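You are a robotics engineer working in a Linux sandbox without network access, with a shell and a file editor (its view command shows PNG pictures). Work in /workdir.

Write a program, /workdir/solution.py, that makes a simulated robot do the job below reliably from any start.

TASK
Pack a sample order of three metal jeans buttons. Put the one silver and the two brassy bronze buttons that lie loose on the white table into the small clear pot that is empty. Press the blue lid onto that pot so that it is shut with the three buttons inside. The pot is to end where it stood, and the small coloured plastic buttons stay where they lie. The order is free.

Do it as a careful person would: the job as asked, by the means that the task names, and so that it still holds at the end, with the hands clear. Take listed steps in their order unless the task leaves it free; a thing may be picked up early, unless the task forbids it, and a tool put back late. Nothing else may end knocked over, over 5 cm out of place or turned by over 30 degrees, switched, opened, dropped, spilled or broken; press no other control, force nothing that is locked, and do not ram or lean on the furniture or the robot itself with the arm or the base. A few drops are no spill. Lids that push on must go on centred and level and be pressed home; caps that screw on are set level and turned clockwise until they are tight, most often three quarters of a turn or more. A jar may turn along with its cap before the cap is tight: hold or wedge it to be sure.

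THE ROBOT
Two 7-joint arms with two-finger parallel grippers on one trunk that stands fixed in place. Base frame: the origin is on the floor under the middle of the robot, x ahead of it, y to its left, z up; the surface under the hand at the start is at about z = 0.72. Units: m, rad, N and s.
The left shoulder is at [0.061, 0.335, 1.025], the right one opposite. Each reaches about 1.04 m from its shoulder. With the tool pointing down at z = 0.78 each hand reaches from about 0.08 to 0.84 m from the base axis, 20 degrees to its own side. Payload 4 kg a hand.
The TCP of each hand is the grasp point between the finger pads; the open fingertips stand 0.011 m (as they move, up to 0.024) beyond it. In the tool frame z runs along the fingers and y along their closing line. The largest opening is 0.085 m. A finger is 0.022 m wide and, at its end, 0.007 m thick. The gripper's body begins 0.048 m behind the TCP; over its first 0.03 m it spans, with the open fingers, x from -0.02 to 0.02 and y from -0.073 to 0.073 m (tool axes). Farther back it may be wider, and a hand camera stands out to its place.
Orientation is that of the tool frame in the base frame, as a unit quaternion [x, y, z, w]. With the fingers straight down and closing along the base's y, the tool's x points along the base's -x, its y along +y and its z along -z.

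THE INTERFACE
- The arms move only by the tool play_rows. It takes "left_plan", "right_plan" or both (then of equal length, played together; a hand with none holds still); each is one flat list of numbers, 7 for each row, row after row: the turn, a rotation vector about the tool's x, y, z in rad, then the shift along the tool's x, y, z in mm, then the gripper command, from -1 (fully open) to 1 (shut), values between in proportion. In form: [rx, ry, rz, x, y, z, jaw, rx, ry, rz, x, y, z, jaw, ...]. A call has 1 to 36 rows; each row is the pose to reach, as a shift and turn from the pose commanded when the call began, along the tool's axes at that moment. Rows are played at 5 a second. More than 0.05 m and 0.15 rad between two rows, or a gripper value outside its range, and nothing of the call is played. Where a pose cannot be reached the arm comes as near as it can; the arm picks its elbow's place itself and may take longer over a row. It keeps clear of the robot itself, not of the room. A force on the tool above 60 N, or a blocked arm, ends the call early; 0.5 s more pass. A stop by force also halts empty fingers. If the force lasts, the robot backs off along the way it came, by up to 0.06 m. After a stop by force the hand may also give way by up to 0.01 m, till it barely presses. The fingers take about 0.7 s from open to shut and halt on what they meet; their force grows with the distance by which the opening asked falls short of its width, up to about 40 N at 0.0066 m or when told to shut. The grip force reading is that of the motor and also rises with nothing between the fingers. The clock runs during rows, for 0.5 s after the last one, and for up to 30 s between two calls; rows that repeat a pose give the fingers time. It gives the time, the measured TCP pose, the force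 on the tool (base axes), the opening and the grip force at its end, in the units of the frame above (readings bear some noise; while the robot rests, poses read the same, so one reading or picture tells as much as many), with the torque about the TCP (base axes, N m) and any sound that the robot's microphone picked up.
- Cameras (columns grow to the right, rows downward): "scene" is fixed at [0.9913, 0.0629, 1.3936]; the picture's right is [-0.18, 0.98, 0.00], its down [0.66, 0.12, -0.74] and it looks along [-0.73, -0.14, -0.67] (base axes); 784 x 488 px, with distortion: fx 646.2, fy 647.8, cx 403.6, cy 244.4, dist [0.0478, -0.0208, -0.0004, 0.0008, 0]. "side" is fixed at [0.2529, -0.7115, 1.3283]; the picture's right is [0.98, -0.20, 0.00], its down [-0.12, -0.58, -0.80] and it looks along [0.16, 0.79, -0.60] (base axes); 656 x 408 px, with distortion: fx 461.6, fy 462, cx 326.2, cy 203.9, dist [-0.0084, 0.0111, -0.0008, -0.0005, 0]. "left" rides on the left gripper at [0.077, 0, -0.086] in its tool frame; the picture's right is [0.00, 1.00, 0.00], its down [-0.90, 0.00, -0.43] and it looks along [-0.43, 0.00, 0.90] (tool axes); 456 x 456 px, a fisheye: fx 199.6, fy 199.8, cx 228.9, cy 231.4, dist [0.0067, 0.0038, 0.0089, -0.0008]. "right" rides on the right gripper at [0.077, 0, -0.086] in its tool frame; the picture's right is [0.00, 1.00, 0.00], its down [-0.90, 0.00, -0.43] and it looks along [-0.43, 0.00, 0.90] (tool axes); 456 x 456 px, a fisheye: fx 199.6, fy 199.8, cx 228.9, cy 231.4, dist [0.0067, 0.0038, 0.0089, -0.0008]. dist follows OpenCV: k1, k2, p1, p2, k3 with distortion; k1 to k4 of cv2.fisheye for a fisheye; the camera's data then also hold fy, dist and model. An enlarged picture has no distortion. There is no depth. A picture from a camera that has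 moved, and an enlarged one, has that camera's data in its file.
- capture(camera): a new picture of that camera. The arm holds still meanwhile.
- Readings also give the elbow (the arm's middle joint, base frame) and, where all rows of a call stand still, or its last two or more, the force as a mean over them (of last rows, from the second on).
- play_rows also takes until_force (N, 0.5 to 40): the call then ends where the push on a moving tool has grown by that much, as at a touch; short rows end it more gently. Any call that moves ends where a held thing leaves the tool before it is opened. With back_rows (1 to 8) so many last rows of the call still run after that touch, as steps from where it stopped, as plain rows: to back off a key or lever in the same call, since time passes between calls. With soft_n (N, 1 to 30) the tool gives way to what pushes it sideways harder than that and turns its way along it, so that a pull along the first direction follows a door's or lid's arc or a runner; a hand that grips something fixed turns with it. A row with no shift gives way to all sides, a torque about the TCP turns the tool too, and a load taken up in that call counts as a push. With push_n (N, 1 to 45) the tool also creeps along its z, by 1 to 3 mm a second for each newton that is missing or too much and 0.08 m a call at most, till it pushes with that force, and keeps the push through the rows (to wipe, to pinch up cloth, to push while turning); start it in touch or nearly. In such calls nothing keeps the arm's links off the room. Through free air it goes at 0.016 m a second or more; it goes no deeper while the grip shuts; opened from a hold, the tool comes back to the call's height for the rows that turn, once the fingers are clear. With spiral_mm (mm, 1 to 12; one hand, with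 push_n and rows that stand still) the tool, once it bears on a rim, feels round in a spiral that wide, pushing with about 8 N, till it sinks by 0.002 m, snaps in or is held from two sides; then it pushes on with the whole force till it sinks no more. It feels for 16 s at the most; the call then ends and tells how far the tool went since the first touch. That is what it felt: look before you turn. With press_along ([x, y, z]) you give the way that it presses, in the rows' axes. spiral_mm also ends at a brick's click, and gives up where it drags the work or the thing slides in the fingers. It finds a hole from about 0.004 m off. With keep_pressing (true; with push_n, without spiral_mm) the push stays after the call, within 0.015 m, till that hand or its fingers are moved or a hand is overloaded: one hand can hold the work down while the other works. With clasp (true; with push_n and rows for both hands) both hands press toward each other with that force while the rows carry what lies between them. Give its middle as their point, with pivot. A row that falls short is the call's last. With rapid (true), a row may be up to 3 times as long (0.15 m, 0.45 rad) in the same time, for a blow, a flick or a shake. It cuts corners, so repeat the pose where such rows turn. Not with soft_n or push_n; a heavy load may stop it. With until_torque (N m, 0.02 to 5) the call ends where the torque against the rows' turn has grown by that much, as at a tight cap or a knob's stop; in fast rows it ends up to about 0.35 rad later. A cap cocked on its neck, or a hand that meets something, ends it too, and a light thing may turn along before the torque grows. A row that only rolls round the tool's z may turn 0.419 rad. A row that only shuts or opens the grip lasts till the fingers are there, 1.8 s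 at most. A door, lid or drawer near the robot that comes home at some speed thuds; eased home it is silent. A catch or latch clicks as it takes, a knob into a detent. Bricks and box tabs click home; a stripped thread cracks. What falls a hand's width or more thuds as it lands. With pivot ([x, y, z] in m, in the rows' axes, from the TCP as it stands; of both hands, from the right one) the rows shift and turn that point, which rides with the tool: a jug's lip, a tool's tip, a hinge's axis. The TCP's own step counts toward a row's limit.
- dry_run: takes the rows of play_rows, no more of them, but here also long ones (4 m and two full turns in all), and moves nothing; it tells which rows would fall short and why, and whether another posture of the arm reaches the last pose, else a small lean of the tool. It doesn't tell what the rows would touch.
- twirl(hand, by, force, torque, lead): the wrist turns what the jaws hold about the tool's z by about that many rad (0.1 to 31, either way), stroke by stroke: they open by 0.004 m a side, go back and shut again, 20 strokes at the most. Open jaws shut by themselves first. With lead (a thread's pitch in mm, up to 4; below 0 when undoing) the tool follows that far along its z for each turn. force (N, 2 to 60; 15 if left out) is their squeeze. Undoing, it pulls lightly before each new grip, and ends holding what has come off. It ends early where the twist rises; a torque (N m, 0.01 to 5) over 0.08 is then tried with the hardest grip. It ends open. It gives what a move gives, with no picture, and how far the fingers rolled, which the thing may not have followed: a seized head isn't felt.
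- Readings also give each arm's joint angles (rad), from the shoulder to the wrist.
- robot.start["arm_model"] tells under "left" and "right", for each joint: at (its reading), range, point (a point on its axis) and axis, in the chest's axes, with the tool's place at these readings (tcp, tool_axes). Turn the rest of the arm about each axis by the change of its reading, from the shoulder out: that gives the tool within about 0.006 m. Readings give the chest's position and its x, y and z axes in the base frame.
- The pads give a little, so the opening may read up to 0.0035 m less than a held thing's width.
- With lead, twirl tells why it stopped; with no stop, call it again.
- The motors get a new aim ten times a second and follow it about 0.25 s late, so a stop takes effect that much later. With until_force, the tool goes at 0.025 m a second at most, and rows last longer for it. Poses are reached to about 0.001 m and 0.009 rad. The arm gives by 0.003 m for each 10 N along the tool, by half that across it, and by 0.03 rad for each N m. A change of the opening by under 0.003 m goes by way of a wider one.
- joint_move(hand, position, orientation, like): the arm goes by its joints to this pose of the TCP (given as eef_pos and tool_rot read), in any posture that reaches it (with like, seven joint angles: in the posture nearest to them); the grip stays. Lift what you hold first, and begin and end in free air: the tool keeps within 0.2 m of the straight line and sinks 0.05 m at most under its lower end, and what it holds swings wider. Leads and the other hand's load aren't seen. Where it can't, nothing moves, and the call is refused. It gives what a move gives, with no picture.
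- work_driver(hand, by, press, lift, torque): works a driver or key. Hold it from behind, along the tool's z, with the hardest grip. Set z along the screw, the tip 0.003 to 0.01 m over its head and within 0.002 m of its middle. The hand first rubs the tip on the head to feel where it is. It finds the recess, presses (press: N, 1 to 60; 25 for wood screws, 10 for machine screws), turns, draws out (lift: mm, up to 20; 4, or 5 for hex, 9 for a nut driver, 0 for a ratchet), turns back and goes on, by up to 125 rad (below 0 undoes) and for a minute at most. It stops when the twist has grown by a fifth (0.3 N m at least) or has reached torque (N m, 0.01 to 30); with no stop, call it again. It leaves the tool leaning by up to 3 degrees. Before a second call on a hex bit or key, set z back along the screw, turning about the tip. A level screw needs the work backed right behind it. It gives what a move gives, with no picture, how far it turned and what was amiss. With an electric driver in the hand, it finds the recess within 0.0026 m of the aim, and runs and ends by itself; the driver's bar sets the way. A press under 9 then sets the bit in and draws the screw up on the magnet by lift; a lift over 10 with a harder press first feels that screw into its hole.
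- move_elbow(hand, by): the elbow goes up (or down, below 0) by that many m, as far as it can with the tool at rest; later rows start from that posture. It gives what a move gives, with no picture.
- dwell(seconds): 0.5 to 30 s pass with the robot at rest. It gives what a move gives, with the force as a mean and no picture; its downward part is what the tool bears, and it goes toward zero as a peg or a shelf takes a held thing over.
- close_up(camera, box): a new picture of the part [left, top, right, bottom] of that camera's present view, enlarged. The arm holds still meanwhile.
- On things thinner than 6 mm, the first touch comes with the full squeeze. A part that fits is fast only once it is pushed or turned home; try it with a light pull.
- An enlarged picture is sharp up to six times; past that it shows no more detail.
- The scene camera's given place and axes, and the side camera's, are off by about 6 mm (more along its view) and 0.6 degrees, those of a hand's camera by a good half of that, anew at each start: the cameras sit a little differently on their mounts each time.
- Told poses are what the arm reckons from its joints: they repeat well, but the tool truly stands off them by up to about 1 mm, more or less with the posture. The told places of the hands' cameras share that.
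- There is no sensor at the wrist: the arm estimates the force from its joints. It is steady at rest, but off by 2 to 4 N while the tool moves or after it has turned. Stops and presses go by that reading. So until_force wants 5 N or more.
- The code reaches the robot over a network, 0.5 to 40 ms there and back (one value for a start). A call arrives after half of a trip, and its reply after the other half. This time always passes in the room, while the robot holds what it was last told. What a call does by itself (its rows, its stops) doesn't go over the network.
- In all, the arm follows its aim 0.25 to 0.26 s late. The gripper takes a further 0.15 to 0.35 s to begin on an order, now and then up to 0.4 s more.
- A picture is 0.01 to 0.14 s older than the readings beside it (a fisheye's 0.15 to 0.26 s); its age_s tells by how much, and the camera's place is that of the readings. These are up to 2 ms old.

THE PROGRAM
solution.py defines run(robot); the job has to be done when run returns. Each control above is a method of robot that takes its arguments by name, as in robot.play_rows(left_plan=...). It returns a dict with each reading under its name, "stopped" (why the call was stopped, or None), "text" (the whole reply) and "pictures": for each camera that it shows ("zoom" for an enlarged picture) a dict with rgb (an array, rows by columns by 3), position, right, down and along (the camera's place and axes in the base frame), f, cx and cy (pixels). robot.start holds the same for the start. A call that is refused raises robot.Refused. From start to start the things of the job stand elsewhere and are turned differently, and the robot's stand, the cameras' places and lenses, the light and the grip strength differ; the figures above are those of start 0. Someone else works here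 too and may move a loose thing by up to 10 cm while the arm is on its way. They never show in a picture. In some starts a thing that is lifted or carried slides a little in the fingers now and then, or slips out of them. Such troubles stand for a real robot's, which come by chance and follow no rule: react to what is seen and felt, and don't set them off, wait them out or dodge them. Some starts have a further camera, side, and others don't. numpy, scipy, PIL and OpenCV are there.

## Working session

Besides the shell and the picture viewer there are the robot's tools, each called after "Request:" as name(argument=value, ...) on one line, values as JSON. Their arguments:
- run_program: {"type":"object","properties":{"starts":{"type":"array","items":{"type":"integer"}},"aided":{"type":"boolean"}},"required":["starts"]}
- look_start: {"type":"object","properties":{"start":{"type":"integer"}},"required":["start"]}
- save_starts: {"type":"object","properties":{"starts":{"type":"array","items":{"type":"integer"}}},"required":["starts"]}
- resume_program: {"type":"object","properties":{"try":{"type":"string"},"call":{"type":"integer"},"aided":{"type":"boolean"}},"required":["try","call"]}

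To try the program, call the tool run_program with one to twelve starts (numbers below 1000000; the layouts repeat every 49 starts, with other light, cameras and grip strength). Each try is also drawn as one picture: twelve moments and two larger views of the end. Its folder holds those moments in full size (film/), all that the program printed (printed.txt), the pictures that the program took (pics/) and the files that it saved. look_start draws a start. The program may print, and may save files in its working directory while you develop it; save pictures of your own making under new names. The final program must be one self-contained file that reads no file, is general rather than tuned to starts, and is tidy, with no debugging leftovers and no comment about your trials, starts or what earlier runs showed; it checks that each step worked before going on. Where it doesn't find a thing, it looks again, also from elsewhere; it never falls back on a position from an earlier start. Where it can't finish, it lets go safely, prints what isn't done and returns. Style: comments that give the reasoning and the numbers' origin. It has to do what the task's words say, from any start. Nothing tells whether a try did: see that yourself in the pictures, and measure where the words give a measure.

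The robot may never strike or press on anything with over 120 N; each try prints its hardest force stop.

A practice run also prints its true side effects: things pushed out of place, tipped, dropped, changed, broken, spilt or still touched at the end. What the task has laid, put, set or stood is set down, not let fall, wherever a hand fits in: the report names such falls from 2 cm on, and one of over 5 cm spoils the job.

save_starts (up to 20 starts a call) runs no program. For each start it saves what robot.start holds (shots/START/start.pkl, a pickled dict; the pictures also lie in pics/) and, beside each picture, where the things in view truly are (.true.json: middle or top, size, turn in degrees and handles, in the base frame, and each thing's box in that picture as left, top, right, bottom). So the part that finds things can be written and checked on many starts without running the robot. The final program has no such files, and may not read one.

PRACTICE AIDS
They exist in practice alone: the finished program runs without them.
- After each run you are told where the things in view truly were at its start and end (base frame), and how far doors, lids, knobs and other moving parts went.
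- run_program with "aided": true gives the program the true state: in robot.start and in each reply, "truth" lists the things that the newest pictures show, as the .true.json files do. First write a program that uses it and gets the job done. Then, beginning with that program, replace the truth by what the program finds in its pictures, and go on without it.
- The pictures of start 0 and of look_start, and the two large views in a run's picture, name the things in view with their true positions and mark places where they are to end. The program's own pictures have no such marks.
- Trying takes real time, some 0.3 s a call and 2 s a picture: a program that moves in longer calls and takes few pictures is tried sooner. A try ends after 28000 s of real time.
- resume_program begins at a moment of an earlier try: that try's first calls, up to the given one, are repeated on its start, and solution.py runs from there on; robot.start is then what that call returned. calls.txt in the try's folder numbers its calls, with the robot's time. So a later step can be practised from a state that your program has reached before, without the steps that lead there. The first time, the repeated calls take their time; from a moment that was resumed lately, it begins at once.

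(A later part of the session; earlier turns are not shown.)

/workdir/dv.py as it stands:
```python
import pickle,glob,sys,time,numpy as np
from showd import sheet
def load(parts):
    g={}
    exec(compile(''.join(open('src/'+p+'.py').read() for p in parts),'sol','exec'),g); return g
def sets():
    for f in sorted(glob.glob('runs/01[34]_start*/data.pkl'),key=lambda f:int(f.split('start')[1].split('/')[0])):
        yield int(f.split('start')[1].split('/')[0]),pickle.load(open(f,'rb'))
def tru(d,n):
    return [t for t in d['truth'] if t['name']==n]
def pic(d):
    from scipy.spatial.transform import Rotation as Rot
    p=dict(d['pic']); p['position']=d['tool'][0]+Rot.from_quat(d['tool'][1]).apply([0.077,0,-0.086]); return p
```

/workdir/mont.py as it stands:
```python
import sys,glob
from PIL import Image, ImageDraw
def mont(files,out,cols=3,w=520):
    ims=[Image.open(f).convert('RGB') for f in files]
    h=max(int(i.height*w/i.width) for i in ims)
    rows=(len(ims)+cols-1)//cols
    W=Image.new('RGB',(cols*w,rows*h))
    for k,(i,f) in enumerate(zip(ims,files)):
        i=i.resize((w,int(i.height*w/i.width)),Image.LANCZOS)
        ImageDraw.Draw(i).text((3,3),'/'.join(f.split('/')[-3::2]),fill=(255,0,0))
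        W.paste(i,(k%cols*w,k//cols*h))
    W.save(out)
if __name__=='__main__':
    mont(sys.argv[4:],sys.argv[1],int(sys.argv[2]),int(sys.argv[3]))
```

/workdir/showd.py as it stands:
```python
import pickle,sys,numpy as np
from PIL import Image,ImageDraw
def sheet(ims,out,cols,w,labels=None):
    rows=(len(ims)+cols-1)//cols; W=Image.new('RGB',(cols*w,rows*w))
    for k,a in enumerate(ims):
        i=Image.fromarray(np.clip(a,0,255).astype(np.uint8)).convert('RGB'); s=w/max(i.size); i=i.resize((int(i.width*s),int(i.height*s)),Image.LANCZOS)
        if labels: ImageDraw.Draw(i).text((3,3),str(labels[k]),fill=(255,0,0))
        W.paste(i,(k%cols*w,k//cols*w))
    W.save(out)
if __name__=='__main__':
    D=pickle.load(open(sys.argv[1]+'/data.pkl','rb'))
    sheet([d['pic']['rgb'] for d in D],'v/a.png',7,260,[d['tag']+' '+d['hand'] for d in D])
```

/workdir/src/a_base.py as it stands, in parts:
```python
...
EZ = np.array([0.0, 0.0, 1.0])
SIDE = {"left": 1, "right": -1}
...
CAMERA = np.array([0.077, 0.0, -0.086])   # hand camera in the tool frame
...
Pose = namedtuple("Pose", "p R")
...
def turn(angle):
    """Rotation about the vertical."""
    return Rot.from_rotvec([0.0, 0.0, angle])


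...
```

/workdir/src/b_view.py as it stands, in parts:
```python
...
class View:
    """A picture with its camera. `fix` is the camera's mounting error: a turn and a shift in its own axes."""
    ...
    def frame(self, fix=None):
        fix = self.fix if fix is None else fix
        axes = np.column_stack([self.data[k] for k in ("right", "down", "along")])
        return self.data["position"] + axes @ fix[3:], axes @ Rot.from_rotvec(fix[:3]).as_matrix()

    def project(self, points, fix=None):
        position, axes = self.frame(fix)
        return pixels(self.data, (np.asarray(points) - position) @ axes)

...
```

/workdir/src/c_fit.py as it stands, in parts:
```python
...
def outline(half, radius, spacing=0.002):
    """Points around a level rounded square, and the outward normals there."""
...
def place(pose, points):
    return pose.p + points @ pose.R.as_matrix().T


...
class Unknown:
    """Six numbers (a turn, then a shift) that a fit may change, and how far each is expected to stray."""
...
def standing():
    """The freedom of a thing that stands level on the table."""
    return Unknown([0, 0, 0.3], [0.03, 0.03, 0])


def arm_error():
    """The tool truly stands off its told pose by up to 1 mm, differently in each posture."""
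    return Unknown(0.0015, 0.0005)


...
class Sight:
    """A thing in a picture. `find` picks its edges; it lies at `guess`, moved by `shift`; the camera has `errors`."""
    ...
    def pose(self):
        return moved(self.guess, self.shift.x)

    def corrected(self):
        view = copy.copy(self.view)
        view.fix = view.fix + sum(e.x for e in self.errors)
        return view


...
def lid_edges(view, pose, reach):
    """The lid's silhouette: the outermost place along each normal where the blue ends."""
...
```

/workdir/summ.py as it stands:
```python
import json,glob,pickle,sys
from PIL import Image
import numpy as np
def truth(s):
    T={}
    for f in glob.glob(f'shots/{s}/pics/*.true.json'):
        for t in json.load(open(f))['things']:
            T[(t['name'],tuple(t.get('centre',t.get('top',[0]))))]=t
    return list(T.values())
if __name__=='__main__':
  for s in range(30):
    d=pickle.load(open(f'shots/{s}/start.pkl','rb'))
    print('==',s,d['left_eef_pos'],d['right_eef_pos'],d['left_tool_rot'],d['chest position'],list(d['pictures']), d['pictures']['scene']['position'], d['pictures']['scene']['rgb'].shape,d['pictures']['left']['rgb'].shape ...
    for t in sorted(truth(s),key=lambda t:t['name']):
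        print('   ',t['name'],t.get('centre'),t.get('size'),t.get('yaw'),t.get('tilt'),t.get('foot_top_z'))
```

View /workdir/v/a.png

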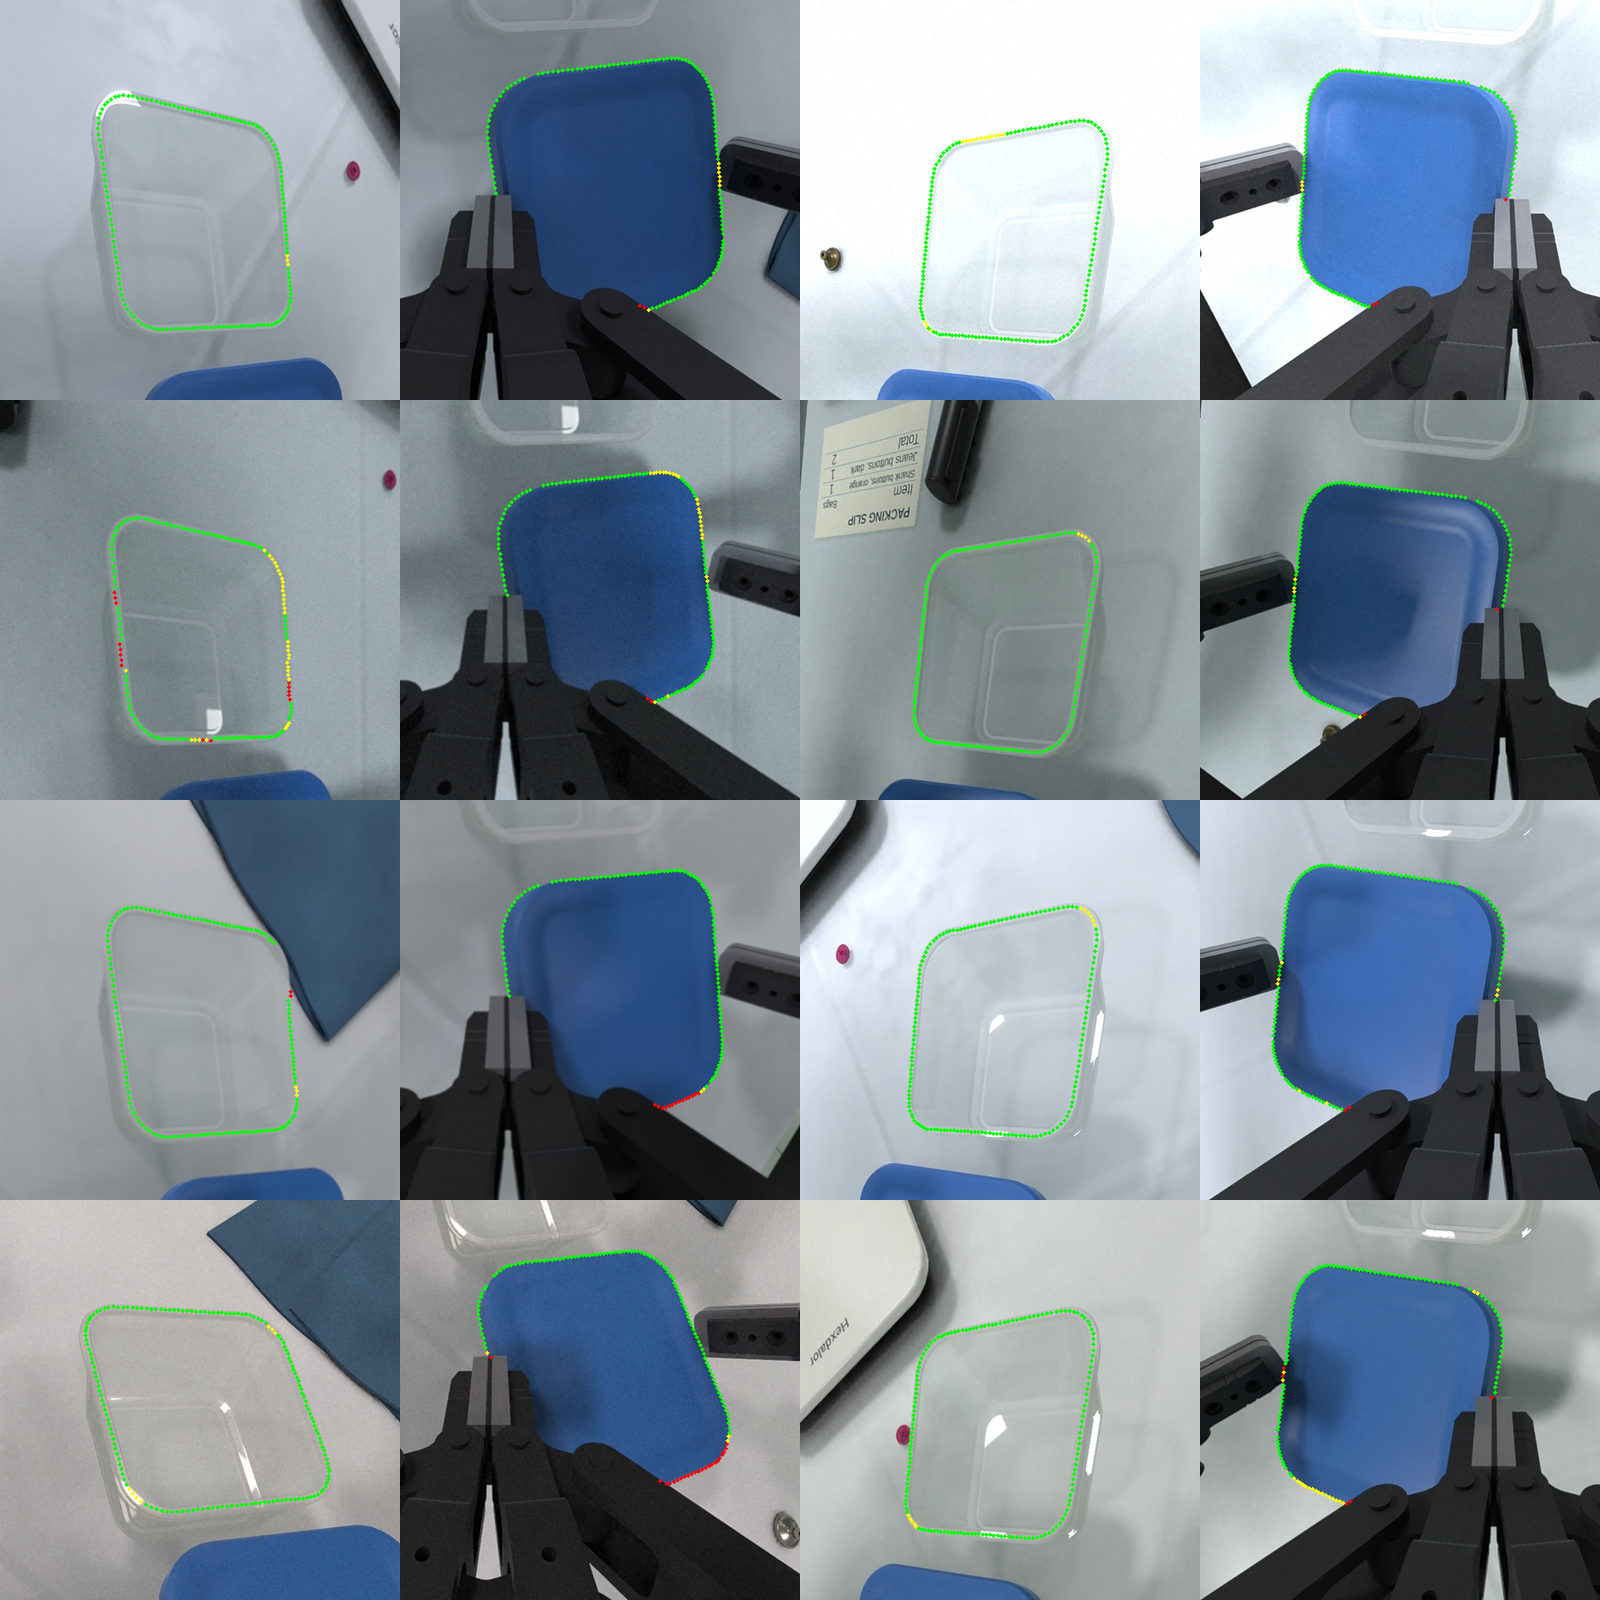

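```bash
cd /workdir; cat > t6.py <<'E'
from dv import *
g=load(['a_base','b_view','c_fit','d_pot']); globals().update(g)
np.set_printoptions(linewidth=200,suppress=True,precision=2)
SETS=[x for x in sets() if x[0] in (1,5,9,11,15,21,24,3)]
_b=g['blueness']; cache={}
def bl(v):
    k=id(v.data['rgb'])
    if k not in cache: cache[k]=_b(v)
    return cache[k]
g['blueness']=bl
def resid(x):
    v=x.corrected(); pts,uv,n,_=lid_edges(v,x.pose,0.0015); m=((v.project(place(x.pose,pts))-uv)*n).sum(1)*1000
    idx=np.argmin(np.linalg.norm(g['LID_EDGE'][0][None,:,:2]-pts[:,None,:2],axis=2),1); nn=g['LID_EDGE'][1][idx]
    eye=x.pose.R.inv().apply(v.frame()[0]-x.pose.p); return np.c_[((eye-pts)*nn).sum(1)/(eye[2]),m,abs(nn[:,0]*nn[:,1])]
def ev(verbose=False):
    R=[];RH=[];diff=[];cal=[];rel=[]
    for s,D in SETS:
        C={}
        for h in SIDE:
            V=[View(pic(d)) for d in D if d['tag']=='cal' and d['hand']==h]
            t=[tru(d,'pot lid') for d in D if d['tag']=='cal'][0][0]
            P=Pose(np.r_[t['centre'][:2],0.72],turn(np.radians(t['yaw']))); sh=standing(); m=Unknown(0.006,0.0035)
            S=[Sight(v,lid_edges,P,sh,(m,arm_error())) for v in V]; fit(S,[0.01,0.003,0.0015]); C[h]=m.x; R+=[resid(x) for x in S]; cal.append(np.r_[np.degrees(m.x[:3]),m.x[3:]*1000,np.degrees(sh.x[2])])
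        H={(d['tag'],d['hand']):d for d in D}
        tp=[x for e in D if e['tag']=='heldpot' for x in tru(e,'stock pot')][0]; tl=[x for e in D if e['tag']=='heldlid' for x in tru(e,'pot lid')][0]
        P=Pose(np.r_[tp['centre'][:2],0.765],turn(np.radians(tp['yaw']))); L=Pose(np.r_[tl['centre'][:2],tl['centre'][2]-.0044],turn(np.radians(tl['yaw']))); r=[]
        F=turn(np.radians(tp['yaw'])).inv(); F=turn(np.arctan2(*(P.p-L.p)[1::-1])).inv()
        for hs in (['left'],['right'],['left','right']):
            ps=standing(); ls=Unknown(0.1,0.01); S=[]
            for h in hs:
                er=Unknown(0.002,0.001)
                S+=[Sight(View(pic(H['heldpot',h]),C[h]),rim_edges,P,ps,(er,)),Sight(View(pic(H['heldlid',h]),C[h]),lid_edges,L,ls,(er,))]
            fit(S,[0.006,0.003,0.0015])
            r.append(np.r_[F.apply((S[1].pose.p-S[0].pose.p)-(L.p-P.p))*1000,np.degrees(F.apply(S[1].pose.R.apply(EZ))[:2]),np.degrees(ls.x[2]-ps.x[2])])
        RH+=[resid(S[1]),resid(S[3])]; diff.append(r[0]-r[1]); rel.append(r[2])
    R=np.vstack(R); RH=np.vstack(RH); c=lambda R:np.mean(np.minimum(R[:,1]**2,0.3**2))**.5
    print(f' rms cal {c(R):.4f} held {c(RH):.4f}  l-r',np.mean(diff,0),np.std(diff,0),' rel',np.mean(rel,0),np.std(rel,0))
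    if verbose:
        print('  cal mean',np.mean(cal,0))
        for X in(R,RH):
            b=np.arange(-1.3,1.1,0.15); print('  ',np.array([np.median(X[(X[:,0]>x)&(X[:,0]<x+.15),1]) if ((X[:,0]>x)&(X[:,0]<x+.15)).sum()>10 else np.nan for x in b]),'corner',np.median(X[X[:,2]>.45,1])-np.median(X[X[:,2]<.01,1]))
        print('  ',b+.075)
if __name__=='__main__':
  ev(True)
  for rad,prof in ((0.021,[[0,0],[0,.0055],[.003,.0094]]),(0.021,[[0,0],[0,.008],[.003,.0094]]),(0.021,[[0,0],[0,.007],[.005,.0094]]),(0.021,[[0,0],[0,.007],[.0015,.0094]]),(0.021,[[0,0],[0,.0055],[.005,.0094]]),(0.021,[[0,0],[0.0005,.007],[.005,.0094]])):
    g['LID_EDGE']=outline(0.05,rad); g['LID_PROFILE']=np.array(prof); print(rad,prof); ev(True)
E
python t6.py
```

```text
 rms cal 0.1000 held 0.1579  l-r [ 0.06 -1.11 -0.19 -0.02  1.89 -0.23] [0.2  0.53 0.5  0.17 0.27 0.11]  rel [-0.58 -0.9   0.69  1.48  0.    0.34] [0.28 0.48 0.41 0.86 1.14 0.43]
  cal mean [-0.06 -0.   -0.16 -0.1   0.68 -1.15  0.23]
   [  nan   nan   nan -0.01 -0.06 -0.01  0.02  0.02  0.02 -0.13 -0.01   nan   nan   nan   nan   nan   nan] corner -0.04000266159373504
   [ 0.08  0.06 -0.18 -0.34 -0.33 -0.19 -0.12 -0.02  0.   -0.07  0.1   0.1    nan   nan   nan   nan   nan] corner -0.023038547159671
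   [-1.23 -1.08 -0.93 -0.78 -0.63 -0.48 -0.33 -0.18 -0.03  0.12  0.27  0.42  0.57  0.72  0.87  1.02  1.17]
0.021 [[0, 0], [0, 0.0055], [0.003, 0.0094]]
 rms cal 0.0881 held 0.1507  l-r [ 0.04  1.57 -0.36 -0.07 -1.23  0.33] [0.14 0.57 0.45 0.2  0.33 0.15]  rel [-0.42 -0.84  0.71  1.31 -0.    0.32] [0.29 0.46 0.41 0.85 1.15 0.41]
  cal mean [ 0.03  0.01 -0.12 -0.13  0.46  0.33  0.2 ]
   [  nan   nan   nan  0.04 -0.03 -0.01  0.01  0.01  0.01 -0.09  0.07   nan   nan   nan   nan   nan   nan] corner -0.039658712254394574
   [-0.04 -0.01  0.11  0.42  0.42  0.12  0.04  0.02 -0.01 -0.23  0.03  0.08   nan   nan   nan   nan   nan] corner -0.019175961500657916
   [-1.23 -1.08 -0.93 -0.78 -0.63 -0.48 -0.33 -0.18 -0.03  0.12  0.27  0.42  0.57  0.72  0.87  1.02  1.17]
0.021 [[0, 0], [0, 0.008], [0.003, 0.0094]]
 rms cal 0.1117 held 0.1510  l-r [ 0.04 -1.51  0.04  0.    1.25 -0.25] [0.19 0.56 0.57 0.15 0.27 0.12]  rel [-0.65 -0.94 -0.03  1.53  0.06  0.35] [0.27 0.51 0.39 0.84 1.13 0.44]
  cal mean [-0.14 -0.01 -0.17 -0.09  0.79 -2.14  0.24]
   [  nan   nan   nan -0.03 -0.08 -0.01  0.02  0.03  0.03 -0.16 -0.06   nan   nan   nan   nan   nan   nan] corner -0.035244956286756494
   [ 0.06  0.01 -0.22 -0.31 -0.31 -0.27 -0.17 -0.03  0.02 -0.06 -0.04 -0.05   nan   nan   nan   nan   nan] corner -0.019659347712249052
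   [-1.23 -1.08 -0.93 -0.78 -0.63 -0.48 -0.33 -0.18 -0.03  0.12  0.27  0.42  0.57  0.72  0.87  1.02  1.17]
0.021 [[0, 0], [0, 0.007], [0.005, 0.0094]]
 rms cal 0.1000 held 0.1599  l-r [ 0.06 -1.2  -0.17 -0.04  1.99 -0.24] [0.2  0.53 0.48 0.13 0.26 0.11]  rel [-0.59 -0.9   0.73  1.55  0.    0.34] [0.28 0.48 0.41 0.85 1.12 0.43]
  cal mean [-0.06 -0.   -0.16 -0.1   0.68 -1.15  0.23]
   [  nan   nan   nan -0.01 -0.06 -0.01  0.02  0.02  0.02 -0.13 -0.01   nan   nan   nan   nan   nan   nan] corner -0.04000266159373504
   [ 0.08  0.05 -0.19 -0.44 -0.38 -0.17 -0.11 -0.02  0.   -0.06  0.1   0.1    nan   nan   nan   nan   nan] corner -0.011601530718485346
   [-1.23 -1.08 -0.93 -0.78 -0.63 -0.48 -0.33 -0.18 -0.03  0.12  0.27  0.42  0.57  0.72  0.87  1.02  1.17]
0.021 [[0, 0], [0, 0.007], [0.0015, 0.0094]]
 rms cal 0.1065 held 0.1311  l-r [-0.02  0.22  0.24  0.03 -0.94  0.19] [0.1  0.56 0.49 0.13 0.21 0.17]  rel [-0.54 -0.91 -0.13  1.51  0.1   0.32] [0.27 0.49 0.38 0.84 1.15 0.42]
  cal mean [-0.15 -0.02 -0.15 -0.06  0.38 -1.22  0.22]
   [  nan   nan   nan -0.11 -0.06 -0.    0.02  0.03  0.02 -0.14 -0.06   nan   nan   nan   nan   nan   nan] corner -0.04177294734039183
   [-0.03 -0.06 -0.08  0.02  0.13  0.19  0.05  0.02  0.03 -0.2  -0.13 -0.12   nan   nan   nan   nan   nan] corner -0.0550409660019428
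   [-1.23 -1.08 -0.93 -0.78 -0.63 -0.48 -0.33 -0.18 -0.03  0.12  0.27  0.42  0.57  0.72  0.87  1.02  1.17]
0.021 [[0, 0], [0, 0.0055], [0.005, 0.0094]]
 rms cal 0.0876 held 0.1764  l-r [ 0.1  -0.7  -0.43 -0.08  3.06 -0.24] [0.23 0.5  0.5  0.17 0.29 0.14]  rel [-0.54 -0.9   1.99  1.32 -0.15  0.3 ] [0.28 0.57 0.41 0.85 1.09 0.46]
  cal mean [ 0.04  0.01 -0.11 -0.13  0.48  0.34  0.19]
   [  nan   nan   nan  0.04 -0.03 -0.01  0.01  0.01  0.01 -0.09  0.07   nan   nan   nan   nan   nan   nan] corner -0.04015404778559856
   [ 0.08  0.03 -0.21 -0.34 -0.37 -0.13 -0.26 -0.01 -0.01  0.07  0.25  0.45   nan   nan   nan   nan   nan] corner -0.02690934694487108
   [-1.23 -1.08 -0.93 -0.78 -0.63 -0.48 -0.33 -0.18 -0.03  0.12  0.27  0.42  0.57  0.72  0.87  1.02  1.17]
0.021 [[0, 0], [0.0005, 0.007], [0.005, 0.0094]]
 rms cal 0.1442 held 0.1608  l-r [-0.11  0.62 -0.4  -0.22  0.8  -0.34] [0.12 0.55 0.45 0.17 0.3  0.19]  rel [-0.13 -0.96  1.69  2.04 -0.15  0.38] [0.27 0.47 0.41 0.82 1.06 0.41]
  cal mean [-0.43 -0.1  -0.14  0.29 -1.24  0.18  0.18]
   [  nan   nan   nan -0.07 -0.12 -0.03  0.06  0.11  0.01 -0.2  -0.08   nan   nan   nan   nan   nan   nan] corner -0.12180434736351328
   [ 0.06  0.05 -0.11 -0.07 -0.04 -0.13 -0.14  0.02  0.03 -0.42 -0.03  0.22   nan   nan   nan   nan   nan] corner -0.15158389800814714
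   [-1.23 -1.08 -0.93 -0.78 -0.63 -0.48 -0.33 -0.18 -0.03  0.12  0.27  0.42  0.57  0.72  0.87  1.02  1.17]
```

```bash
cd /workdir; python - <<'E'
s=open('t6.py').read()
s=s[:s.index("if __name__")]+'''    b=np.arange(-1.3,0.6,0.15); bins=lambda X:np.array([np.median(X[(X[:,0]>x)&(X[:,0]<x+.15),1]) if ((X[:,0]>x)&(X[:,0]<x+.15)).sum()>10 else 0 for x in b])
    return np.r_[bins(R)*2,bins(RH),np.mean(diff,0)[[1,4,5]]*[.2,.3,.5],np.mean(cal,0)[5]*.15,np.mean(rel,0)[2]*.2,(np.median(R[R[:,2]>.45,1])-np.median(R[R[:,2]<.01,1]))*3]
def f(x,v=False):
    half,rad,h1,d2,h2,d3=x/1000
    g['LID_EDGE']=outline(half,rad); g['LID_PROFILE']=np.array([[0,0],[0,h1],[d2,h2],[d3,.0094]]); print(x,end=''); return ev(v)
x=np.array([50,21,6,0.8,8,3.]); st=np.array([.1,.2,.4,.25,.3,.4])
for it in range(5):
    r=f(x,True); J=np.array([f(x+np.eye(6)[k]*st[k])-r for k in range(6)]).T
    x=x-st*np.clip(np.linalg.solve(J.T@J+0.003*np.eye(6),J.T@r),-3,3)
f(x,True)
'''
open('t6b.py','w').write(s)
E
python t6b.py > t6b.out; grep -B1 -A3 "cal mean" t6b.out | cut -c1-230 | tail -30
```

```text
--
[49.96 21.02  6.58  1.24  8.28  3.  ] rms cal 0.0953 held 0.1071  l-r [ 0.03  0.13 -0.16 -0.01  0.32  0.07] [0.15 0.54 0.42 0.13 0.27 0.14]  rel [-0.48 -0.89  0.52  1.45  0.03  0.33] [0.28 0.46 0.37 0.85 1.1  0.41]
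  cal mean [-0.05  0.   -0.14 -0.12  0.55 -0.57  0.22]
   [  nan   nan   nan -0.01 -0.05 -0.01  0.01  0.02  0.02 -0.12 -0.01   nan   nan   nan   nan   nan   nan] corner -0.025122388124036978
   [ 0.02  0.   -0.05 -0.02  0.02  0.05 -0.02 -0.02 -0.01 -0.13  0.05  0.07   nan   nan   nan   nan   nan] corner -0.0021227420635134275
   [-1.23 -1.08 -0.93 -0.78 -0.63 -0.48 -0.33 -0.18 -0.03  0.12  0.27  0.42  0.57  0.72  0.87  1.02  1.17]
--
[50.03 21.1   6.44  1.2   8.15  3.  ] rms cal 0.0932 held 0.1084  l-r [ 0.04 -0.07 -0.13 -0.01  0.4   0.08] [0.16 0.54 0.43 0.13 0.27 0.13]  rel [-0.53 -0.87  0.56  1.42  0.04  0.32] [0.28 0.46 0.38 0.85 1.1  0.41]
  cal mean [-0.04  0.   -0.14 -0.12  0.56 -0.7   0.22]
   [  nan   nan   nan -0.02 -0.04 -0.01  0.01  0.02  0.02 -0.12 -0.01   nan   nan   nan   nan   nan   nan] corner -0.0061367261943394815
   [ 0.03  0.   -0.06 -0.03 -0.01  0.05 -0.01 -0.02 -0.02 -0.12  0.04  0.06   nan   nan   nan   nan   nan] corner 0.01762095485898296
   [-1.23 -1.08 -0.93 -0.78 -0.63 -0.48 -0.33 -0.18 -0.03  0.12  0.27  0.42  0.57  0.72  0.87  1.02  1.17]
--
[50.07 21.13  6.26  1.1   7.92  3.  ] rms cal 0.0923 held 0.1119  l-r [ 0.04 -0.14 -0.12  0.    0.52  0.08] [0.16 0.53 0.39 0.14 0.24 0.13]  rel [-0.55 -0.85  0.65  1.39  0.03  0.32] [0.28 0.45 0.38 0.86 1.1  0.42]
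  cal mean [-0.05  0.   -0.13 -0.11  0.51 -0.68  0.21]
   [  nan   nan   nan -0.03 -0.04 -0.01  0.01  0.02  0.01 -0.12 -0.     nan   nan   nan   nan   nan   nan] corner -0.0036979518813831857
   [ 0.04  0.01 -0.06 -0.06 -0.    0.06 -0.01 -0.03 -0.03 -0.13  0.06  0.07   nan   nan   nan   nan   nan] corner 0.007354193362302647
   [-1.23 -1.08 -0.93 -0.78 -0.63 -0.48 -0.33 -0.18 -0.03  0.12  0.27  0.42  0.57  0.72  0.87  1.02  1.17]
--
[50.16 21.17  6.01  1.31  7.78  2.93] rms cal 0.0892 held 0.1129  l-r [ 0.07  0.22 -0.29 -0.02 -0.24  0.17] [0.18 0.55 0.44 0.2  0.31 0.14]  rel [-0.63 -0.87  0.62  1.24  0.04  0.33] [0.28 0.46 0.38 0.85 1.12 0.41]
  cal mean [-0.    0.01 -0.13 -0.14  0.68 -0.79  0.21]
   [  nan   nan   nan  0.02 -0.04 -0.01  0.01  0.02  0.01 -0.11  0.03   nan   nan   nan   nan   nan   nan] corner 0.0005190887422985933
   [-0.04 -0.02  0.06  0.07  0.08  0.11  0.02 -0.01 -0.   -0.15  0.    0.     nan   nan   nan   nan   nan] corner 0.009612683202156167
   [-1.23 -1.08 -0.93 -0.78 -0.63 -0.48 -0.33 -0.18 -0.03  0.12  0.27  0.42  0.57  0.72  0.87  1.02  1.17]
--
[50.13 21.15  6.11  1.28  7.82  2.99] rms cal 0.0901 held 0.1076  l-r [ 0.06  0.1  -0.31 -0.01  0.11  0.12] [0.19 0.53 0.43 0.2  0.31 0.15]  rel [-0.61 -0.87  0.67  1.26  0.03  0.33] [0.28 0.46 0.38 0.86 1.12 0.41]
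  cal mean [-0.01  0.01 -0.13 -0.14  0.67 -0.75  0.21]
   [  nan   nan   nan  0.02 -0.04 -0.01  0.01  0.02  0.01 -0.11  0.02   nan   nan   nan   nan   nan   nan] corner -0.0011653140040509581
   [-0.03  0.    0.03  0.03  0.02  0.07  0.   -0.02 -0.01 -0.14  0.04  0.03   nan   nan   nan   nan   nan] corner 0.021318106021612507
   [-1.23 -1.08 -0.93 -0.78 -0.63 -0.48 -0.33 -0.18 -0.03  0.12  0.27  0.42  0.57  0.72  0.87  1.02  1.17]
```

```bash
cd /workdir
sed -i 's/^LID_PROFILE = .*/LID_PROFILE = np.array([[0, 0], [0, 0.0064], [0.001, 0.0081], [0.003, LID_HEIGHT]])    # inset, height: a 3 mm rounding/' src/c_fit.py
python - <<'E'
from summ import *
import collections
N=collections.defaultdict(list)
for s in range(30):
    for t in truth(s):
        if 'centre' in t: N[t['name']].append([s,*t['centre'],*t['size']])
np.set_printoptions(precision=3,suppress=True,linewidth=200)
for n,v in sorted(N.items()):
    v=np.array(v); print(n,len(v),len(set(v[:,0])),'min',v[:,1:4].min(0),'max',v[:,1:4].max(0),'size',np.median(v[:,4:],0))
E
python mont.py v/a.png 3 640 shots/{7,12,22,27,16,4}/pics/000_scene.png
```

```text
Traceback (most recent call last):
  File "<stdin>", line 6, in <module>
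KeyError: 'size'
```

View /workdir/v/a.png

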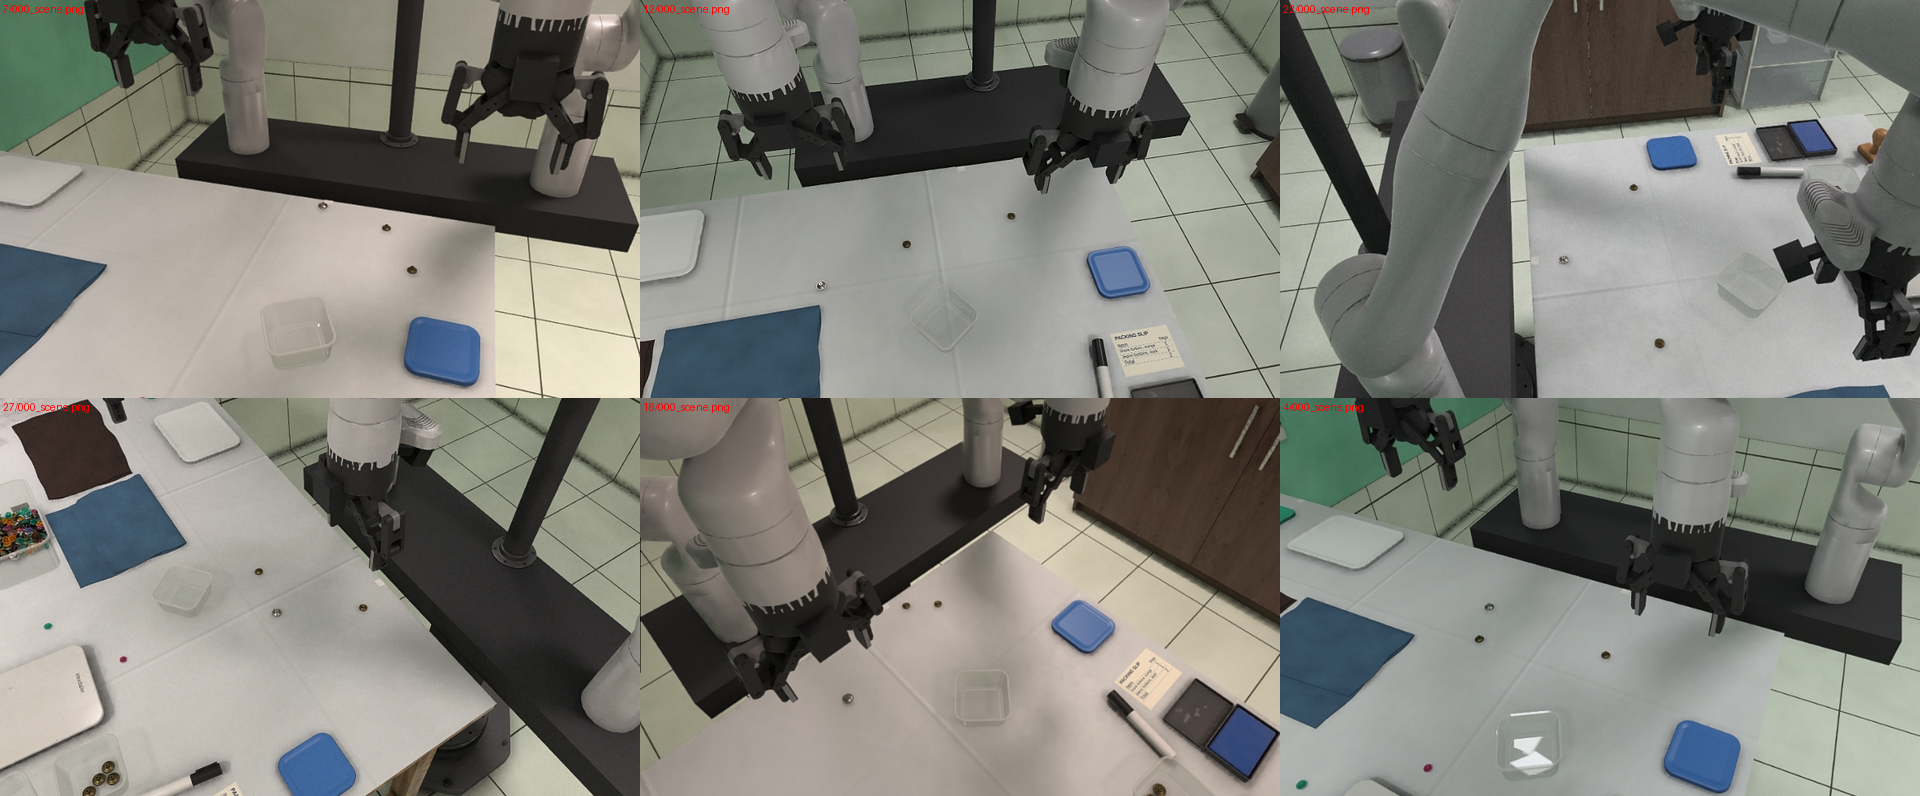

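```bash
cd /workdir; python - <<'E'
from summ import *
import collections
N=collections.defaultdict(list)
for s in range(30):
    for t in truth(s):
        if 'centre' in t and 'size' in t: N[t['name']].append([s,*t['centre'],*t['size']])
np.set_printoptions(precision=3,suppress=True,linewidth=200)
for n,v in sorted(N.items()):
    v=np.array(v); print(n,len(v),len(set(v[:,0])),'min',v[:,1:4].min(0),'max',v[:,1:4].max(0),'size',np.median(v[:,4:],0))
for s in range(30):
    T=truth(s); lid=[t for t in T if t['name']=='pot lid'][0]['centre']; pot=[t for t in T if t['name']=='stock pot'][0]
    print(s,'lid',lid[:2],'pot',pot['centre'][:2],pot['yaw']%90,[(t['name'][:2],*t['centre'][:2]) for t in T if 'jeans' in t['name'] and t['centre'][0]<0.65])
E
```

```text
13 mm shank button 17 17 min [ 0.7   -0.26   0.723] max [ 0.8   -0.11   0.723] size [0.013 0.012 0.006]
14 mm shank button 24 11 min [ 0.725 -0.671  0.723] max [ 0.84  -0.254  0.741] size [0.014 0.013 0.006]
17 mm bronze jeans button 60 30 min [ 0.211 -0.355  0.724] max [0.533 0.144 0.724] size [0.017 0.016 0.008]
17 mm jeans button 15 6 min [ 0.729 -0.691  0.727] max [ 0.858 -0.513  0.744] size [0.017 0.016 0.008]
20 mm bronze jeans button 31 15 min [ 0.757 -0.615  0.727] max [0.837 0.086 0.728] size [0.02  0.019 0.009]
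20 mm copper jeans button 6 6 min [ 0.742 -0.637  0.733] max [ 0.792 -0.537  0.733] size [0.02  0.019 0.009]
20 mm jeans button 30 30 min [ 0.224 -0.497  0.724] max [0.452 0.067 0.724] size [0.02  0.019 0.009]
big button tub 3 3 min [ 0.786 -0.531  0.764] max [ 0.836 -0.53   0.764] size [0.213 0.15  0.088]
big tub lid 1 1 min [ 0.355 -0.7    0.725] max [ 0.355 -0.7    0.725] size [0.219 0.156 0.01 ]
digital scale 1 1 min [ 0.865 -0.2    0.729] max [ 0.865 -0.2    0.729] size [0.17  0.22  0.018]
ink pad 7 7 min [0.8   0.095 0.728] max [0.8   0.245 0.728] size [0.11  0.144 0.016]
marker cap 26 26 min [0.665 0.01  0.73 ] max [0.765 0.16  0.73 ] size [0.021 0.018 0.046]
marker pen 19 19 min [0.714 0.003 0.729] max [0.814 0.153 0.729] size [0.018 0.018 0.124]
pot lid 30 30 min [0.52  0.1   0.725] max [0.62  0.25  0.725] size [0.1  0.1  0.01]
sorting pot 8 8 min [ 0.805 -0.075  0.742] max [0.805 0.075 0.742] size [0.094 0.094 0.045]
stock pot 30 30 min [ 0.487 -0.325  0.742] max [0.722 0.054 0.742] size [0.094 0.094 0.045]
0 lid [0.57, 0.2] pot [0.576, -0.052] 72.0 [('20', 0.38, 0.067), ('17', 0.456, 0.113), ('17', 0.413, -0.319)]
1 lid [0.52, 0.15] pot [0.546, -0.133] 40.0 [('20', 0.338, -0.119), ('17', 0.441, 0.014), ('17', 0.404, -0.247)]
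2 lid [0.52, 0.15] pot [0.487, -0.011] 76.0 [('20', 0.429, -0.225), ('17', 0.211, -0.161), ('17', 0.299, 0.024)]
3 lid [0.52, 0.15] pot [0.54, -0.019] 5.0 [('20', 0.301, -0.422), ('17', 0.361, 0.057), ('17', 0.298, 0.041)]
4 lid [0.52, 0.2] pot [0.623, -0.033] 30.0 [('20', 0.364, -0.279), ('17', 0.448, -0.245), ('17', 0.391, -0.014)]
5 lid [0.52, 0.15] pot [0.647, -0.119] 12.0 [('20', 0.446, -0.117), ('17', 0.337, -0.195), ('17', 0.385, 0.043)]
6 lid [0.52, 0.1] pot [0.563, -0.105] 28.0 [('20', 0.408, -0.013), ('17', 0.321, -0.144), ('17', 0.311, -0.355)]
7 lid [0.52, 0.15] pot [0.564, -0.047] 29.0 [('20', 0.224, -0.107), ('17', 0.366, 0.088), ('17', 0.263, 0.027)]
8 lid [0.52, 0.25] pot [0.534, 0.052] 56.0 [('20', 0.448, -0.203), ('17', 0.305, 0.105), ('17', 0.339, -0.101)]
9 lid [0.57, 0.2] pot [0.59, -0.249] 56.0 [('20', 0.338, -0.09), ('17', 0.261, -0.06), ('17', 0.377, -0.135)]
10 lid [0.52, 0.25] pot [0.517, -0.022] 54.0 [('20', 0.325, 0.067), ('17', 0.388, 0.015), ('17', 0.306, -0.233)]
11 lid [0.62, 0.25] pot [0.722, 0.054] 22.0 [('20', 0.331, -0.219), ('17', 0.384, 0.016), ('17', 0.533, -0.21)]
12 lid [0.52, 0.15] pot [0.567, -0.19] 38.0 [('20', 0.448, -0.407), ('17', 0.386, -0.241), ('17', 0.356, -0.019)]
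13 lid [0.52, 0.1] pot [0.506, -0.19] 7.0 [('20', 0.262, -0.347), ('17', 0.29, 0.018), ('17', 0.382, 0.007)]
14 lid [0.57, 0.15] pot [0.691, -0.135] 13.0 [('20', 0.327, -0.199), ('17', 0.427, 0.144), ('17', 0.42, -0.068)]
15 lid [0.52, 0.1] pot [0.637, -0.125] 13.0 [('20', 0.437, -0.497), ('17', 0.336, -0.029), ('17', 0.317, -0.229)]
16 lid [0.52, 0.15] pot [0.5, -0.111] 47.0 [('20', 0.325, -0.271), ('17', 0.236, -0.067), ('17', 0.278, -0.017)]
17 lid [0.52, 0.15] pot [0.522, 0.02] 52.0 [('20', 0.275, -0.245), ('17', 0.366, -0.024), ('17', 0.361, 0.019)]
18 lid [0.52, 0.1] pot [0.61, -0.121] 33.0 [('20', 0.361, -0.424), ('17', 0.438, -0.352), ('17', 0.397, -0.304)]
19 lid [0.57, 0.1] pot [0.575, -0.157] 59.0 [('20', 0.452, -0.365), ('17', 0.368, -0.163), ('17', 0.343, -0.276)]
20 lid [0.52, 0.15] pot [0.617, -0.294] 33.0 [('20', 0.334, -0.088), ('17', 0.297, -0.051), ('17', 0.431, -0.259)]
21 lid [0.57, 0.1] pot [0.675, -0.325] 55.0 [('20', 0.401, -0.293), ('17', 0.375, -0.138), ('17', 0.362, 0.037)]
22 lid [0.52, 0.2] pot [0.565, -0.179] 36.0 [('20', 0.26, -0.057), ('17', 0.42, 0.108), ('17', 0.397, -0.248)]
23 lid [0.62, 0.15] pot [0.562, -0.178] 4.0 [('20', 0.32, -0.135), ('17', 0.4, 0.096), ('17', 0.428, -0.123)]
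24 lid [0.52, 0.1] pot [0.624, -0.309] 61.0 [('20', 0.431, -0.328), ('17', 0.376, 0.05), ('17', 0.306, -0.076)]
25 lid [0.52, 0.1] pot [0.561, -0.093] 49.0 [('20', 0.391, -0.244), ('17', 0.255, -0.095), ('17', 0.398, -0.283)]
26 lid [0.57, 0.1] pot [0.698, -0.181] 69.0 [('20', 0.359, -0.451), ('17', 0.3, -0.309), ('17', 0.312, -0.158)]
27 lid [0.52, 0.15] pot [0.55, -0.272] 38.0 [('20', 0.419, -0.149), ('17', 0.398, -0.258), ('17', 0.273, -0.067)]
28 lid [0.57, 0.15] pot [0.634, -0.183] 17.0 [('20', 0.373, -0.145), ('17', 0.362, 0.037), ('17', 0.453, -0.268)]
29 lid [0.57, 0.1] pot [0.53, -0.121] 6.0 [('20', 0.335, -0.36), ('17', 0.367, -0.042), ('17', 0.377, -0.279)]
```

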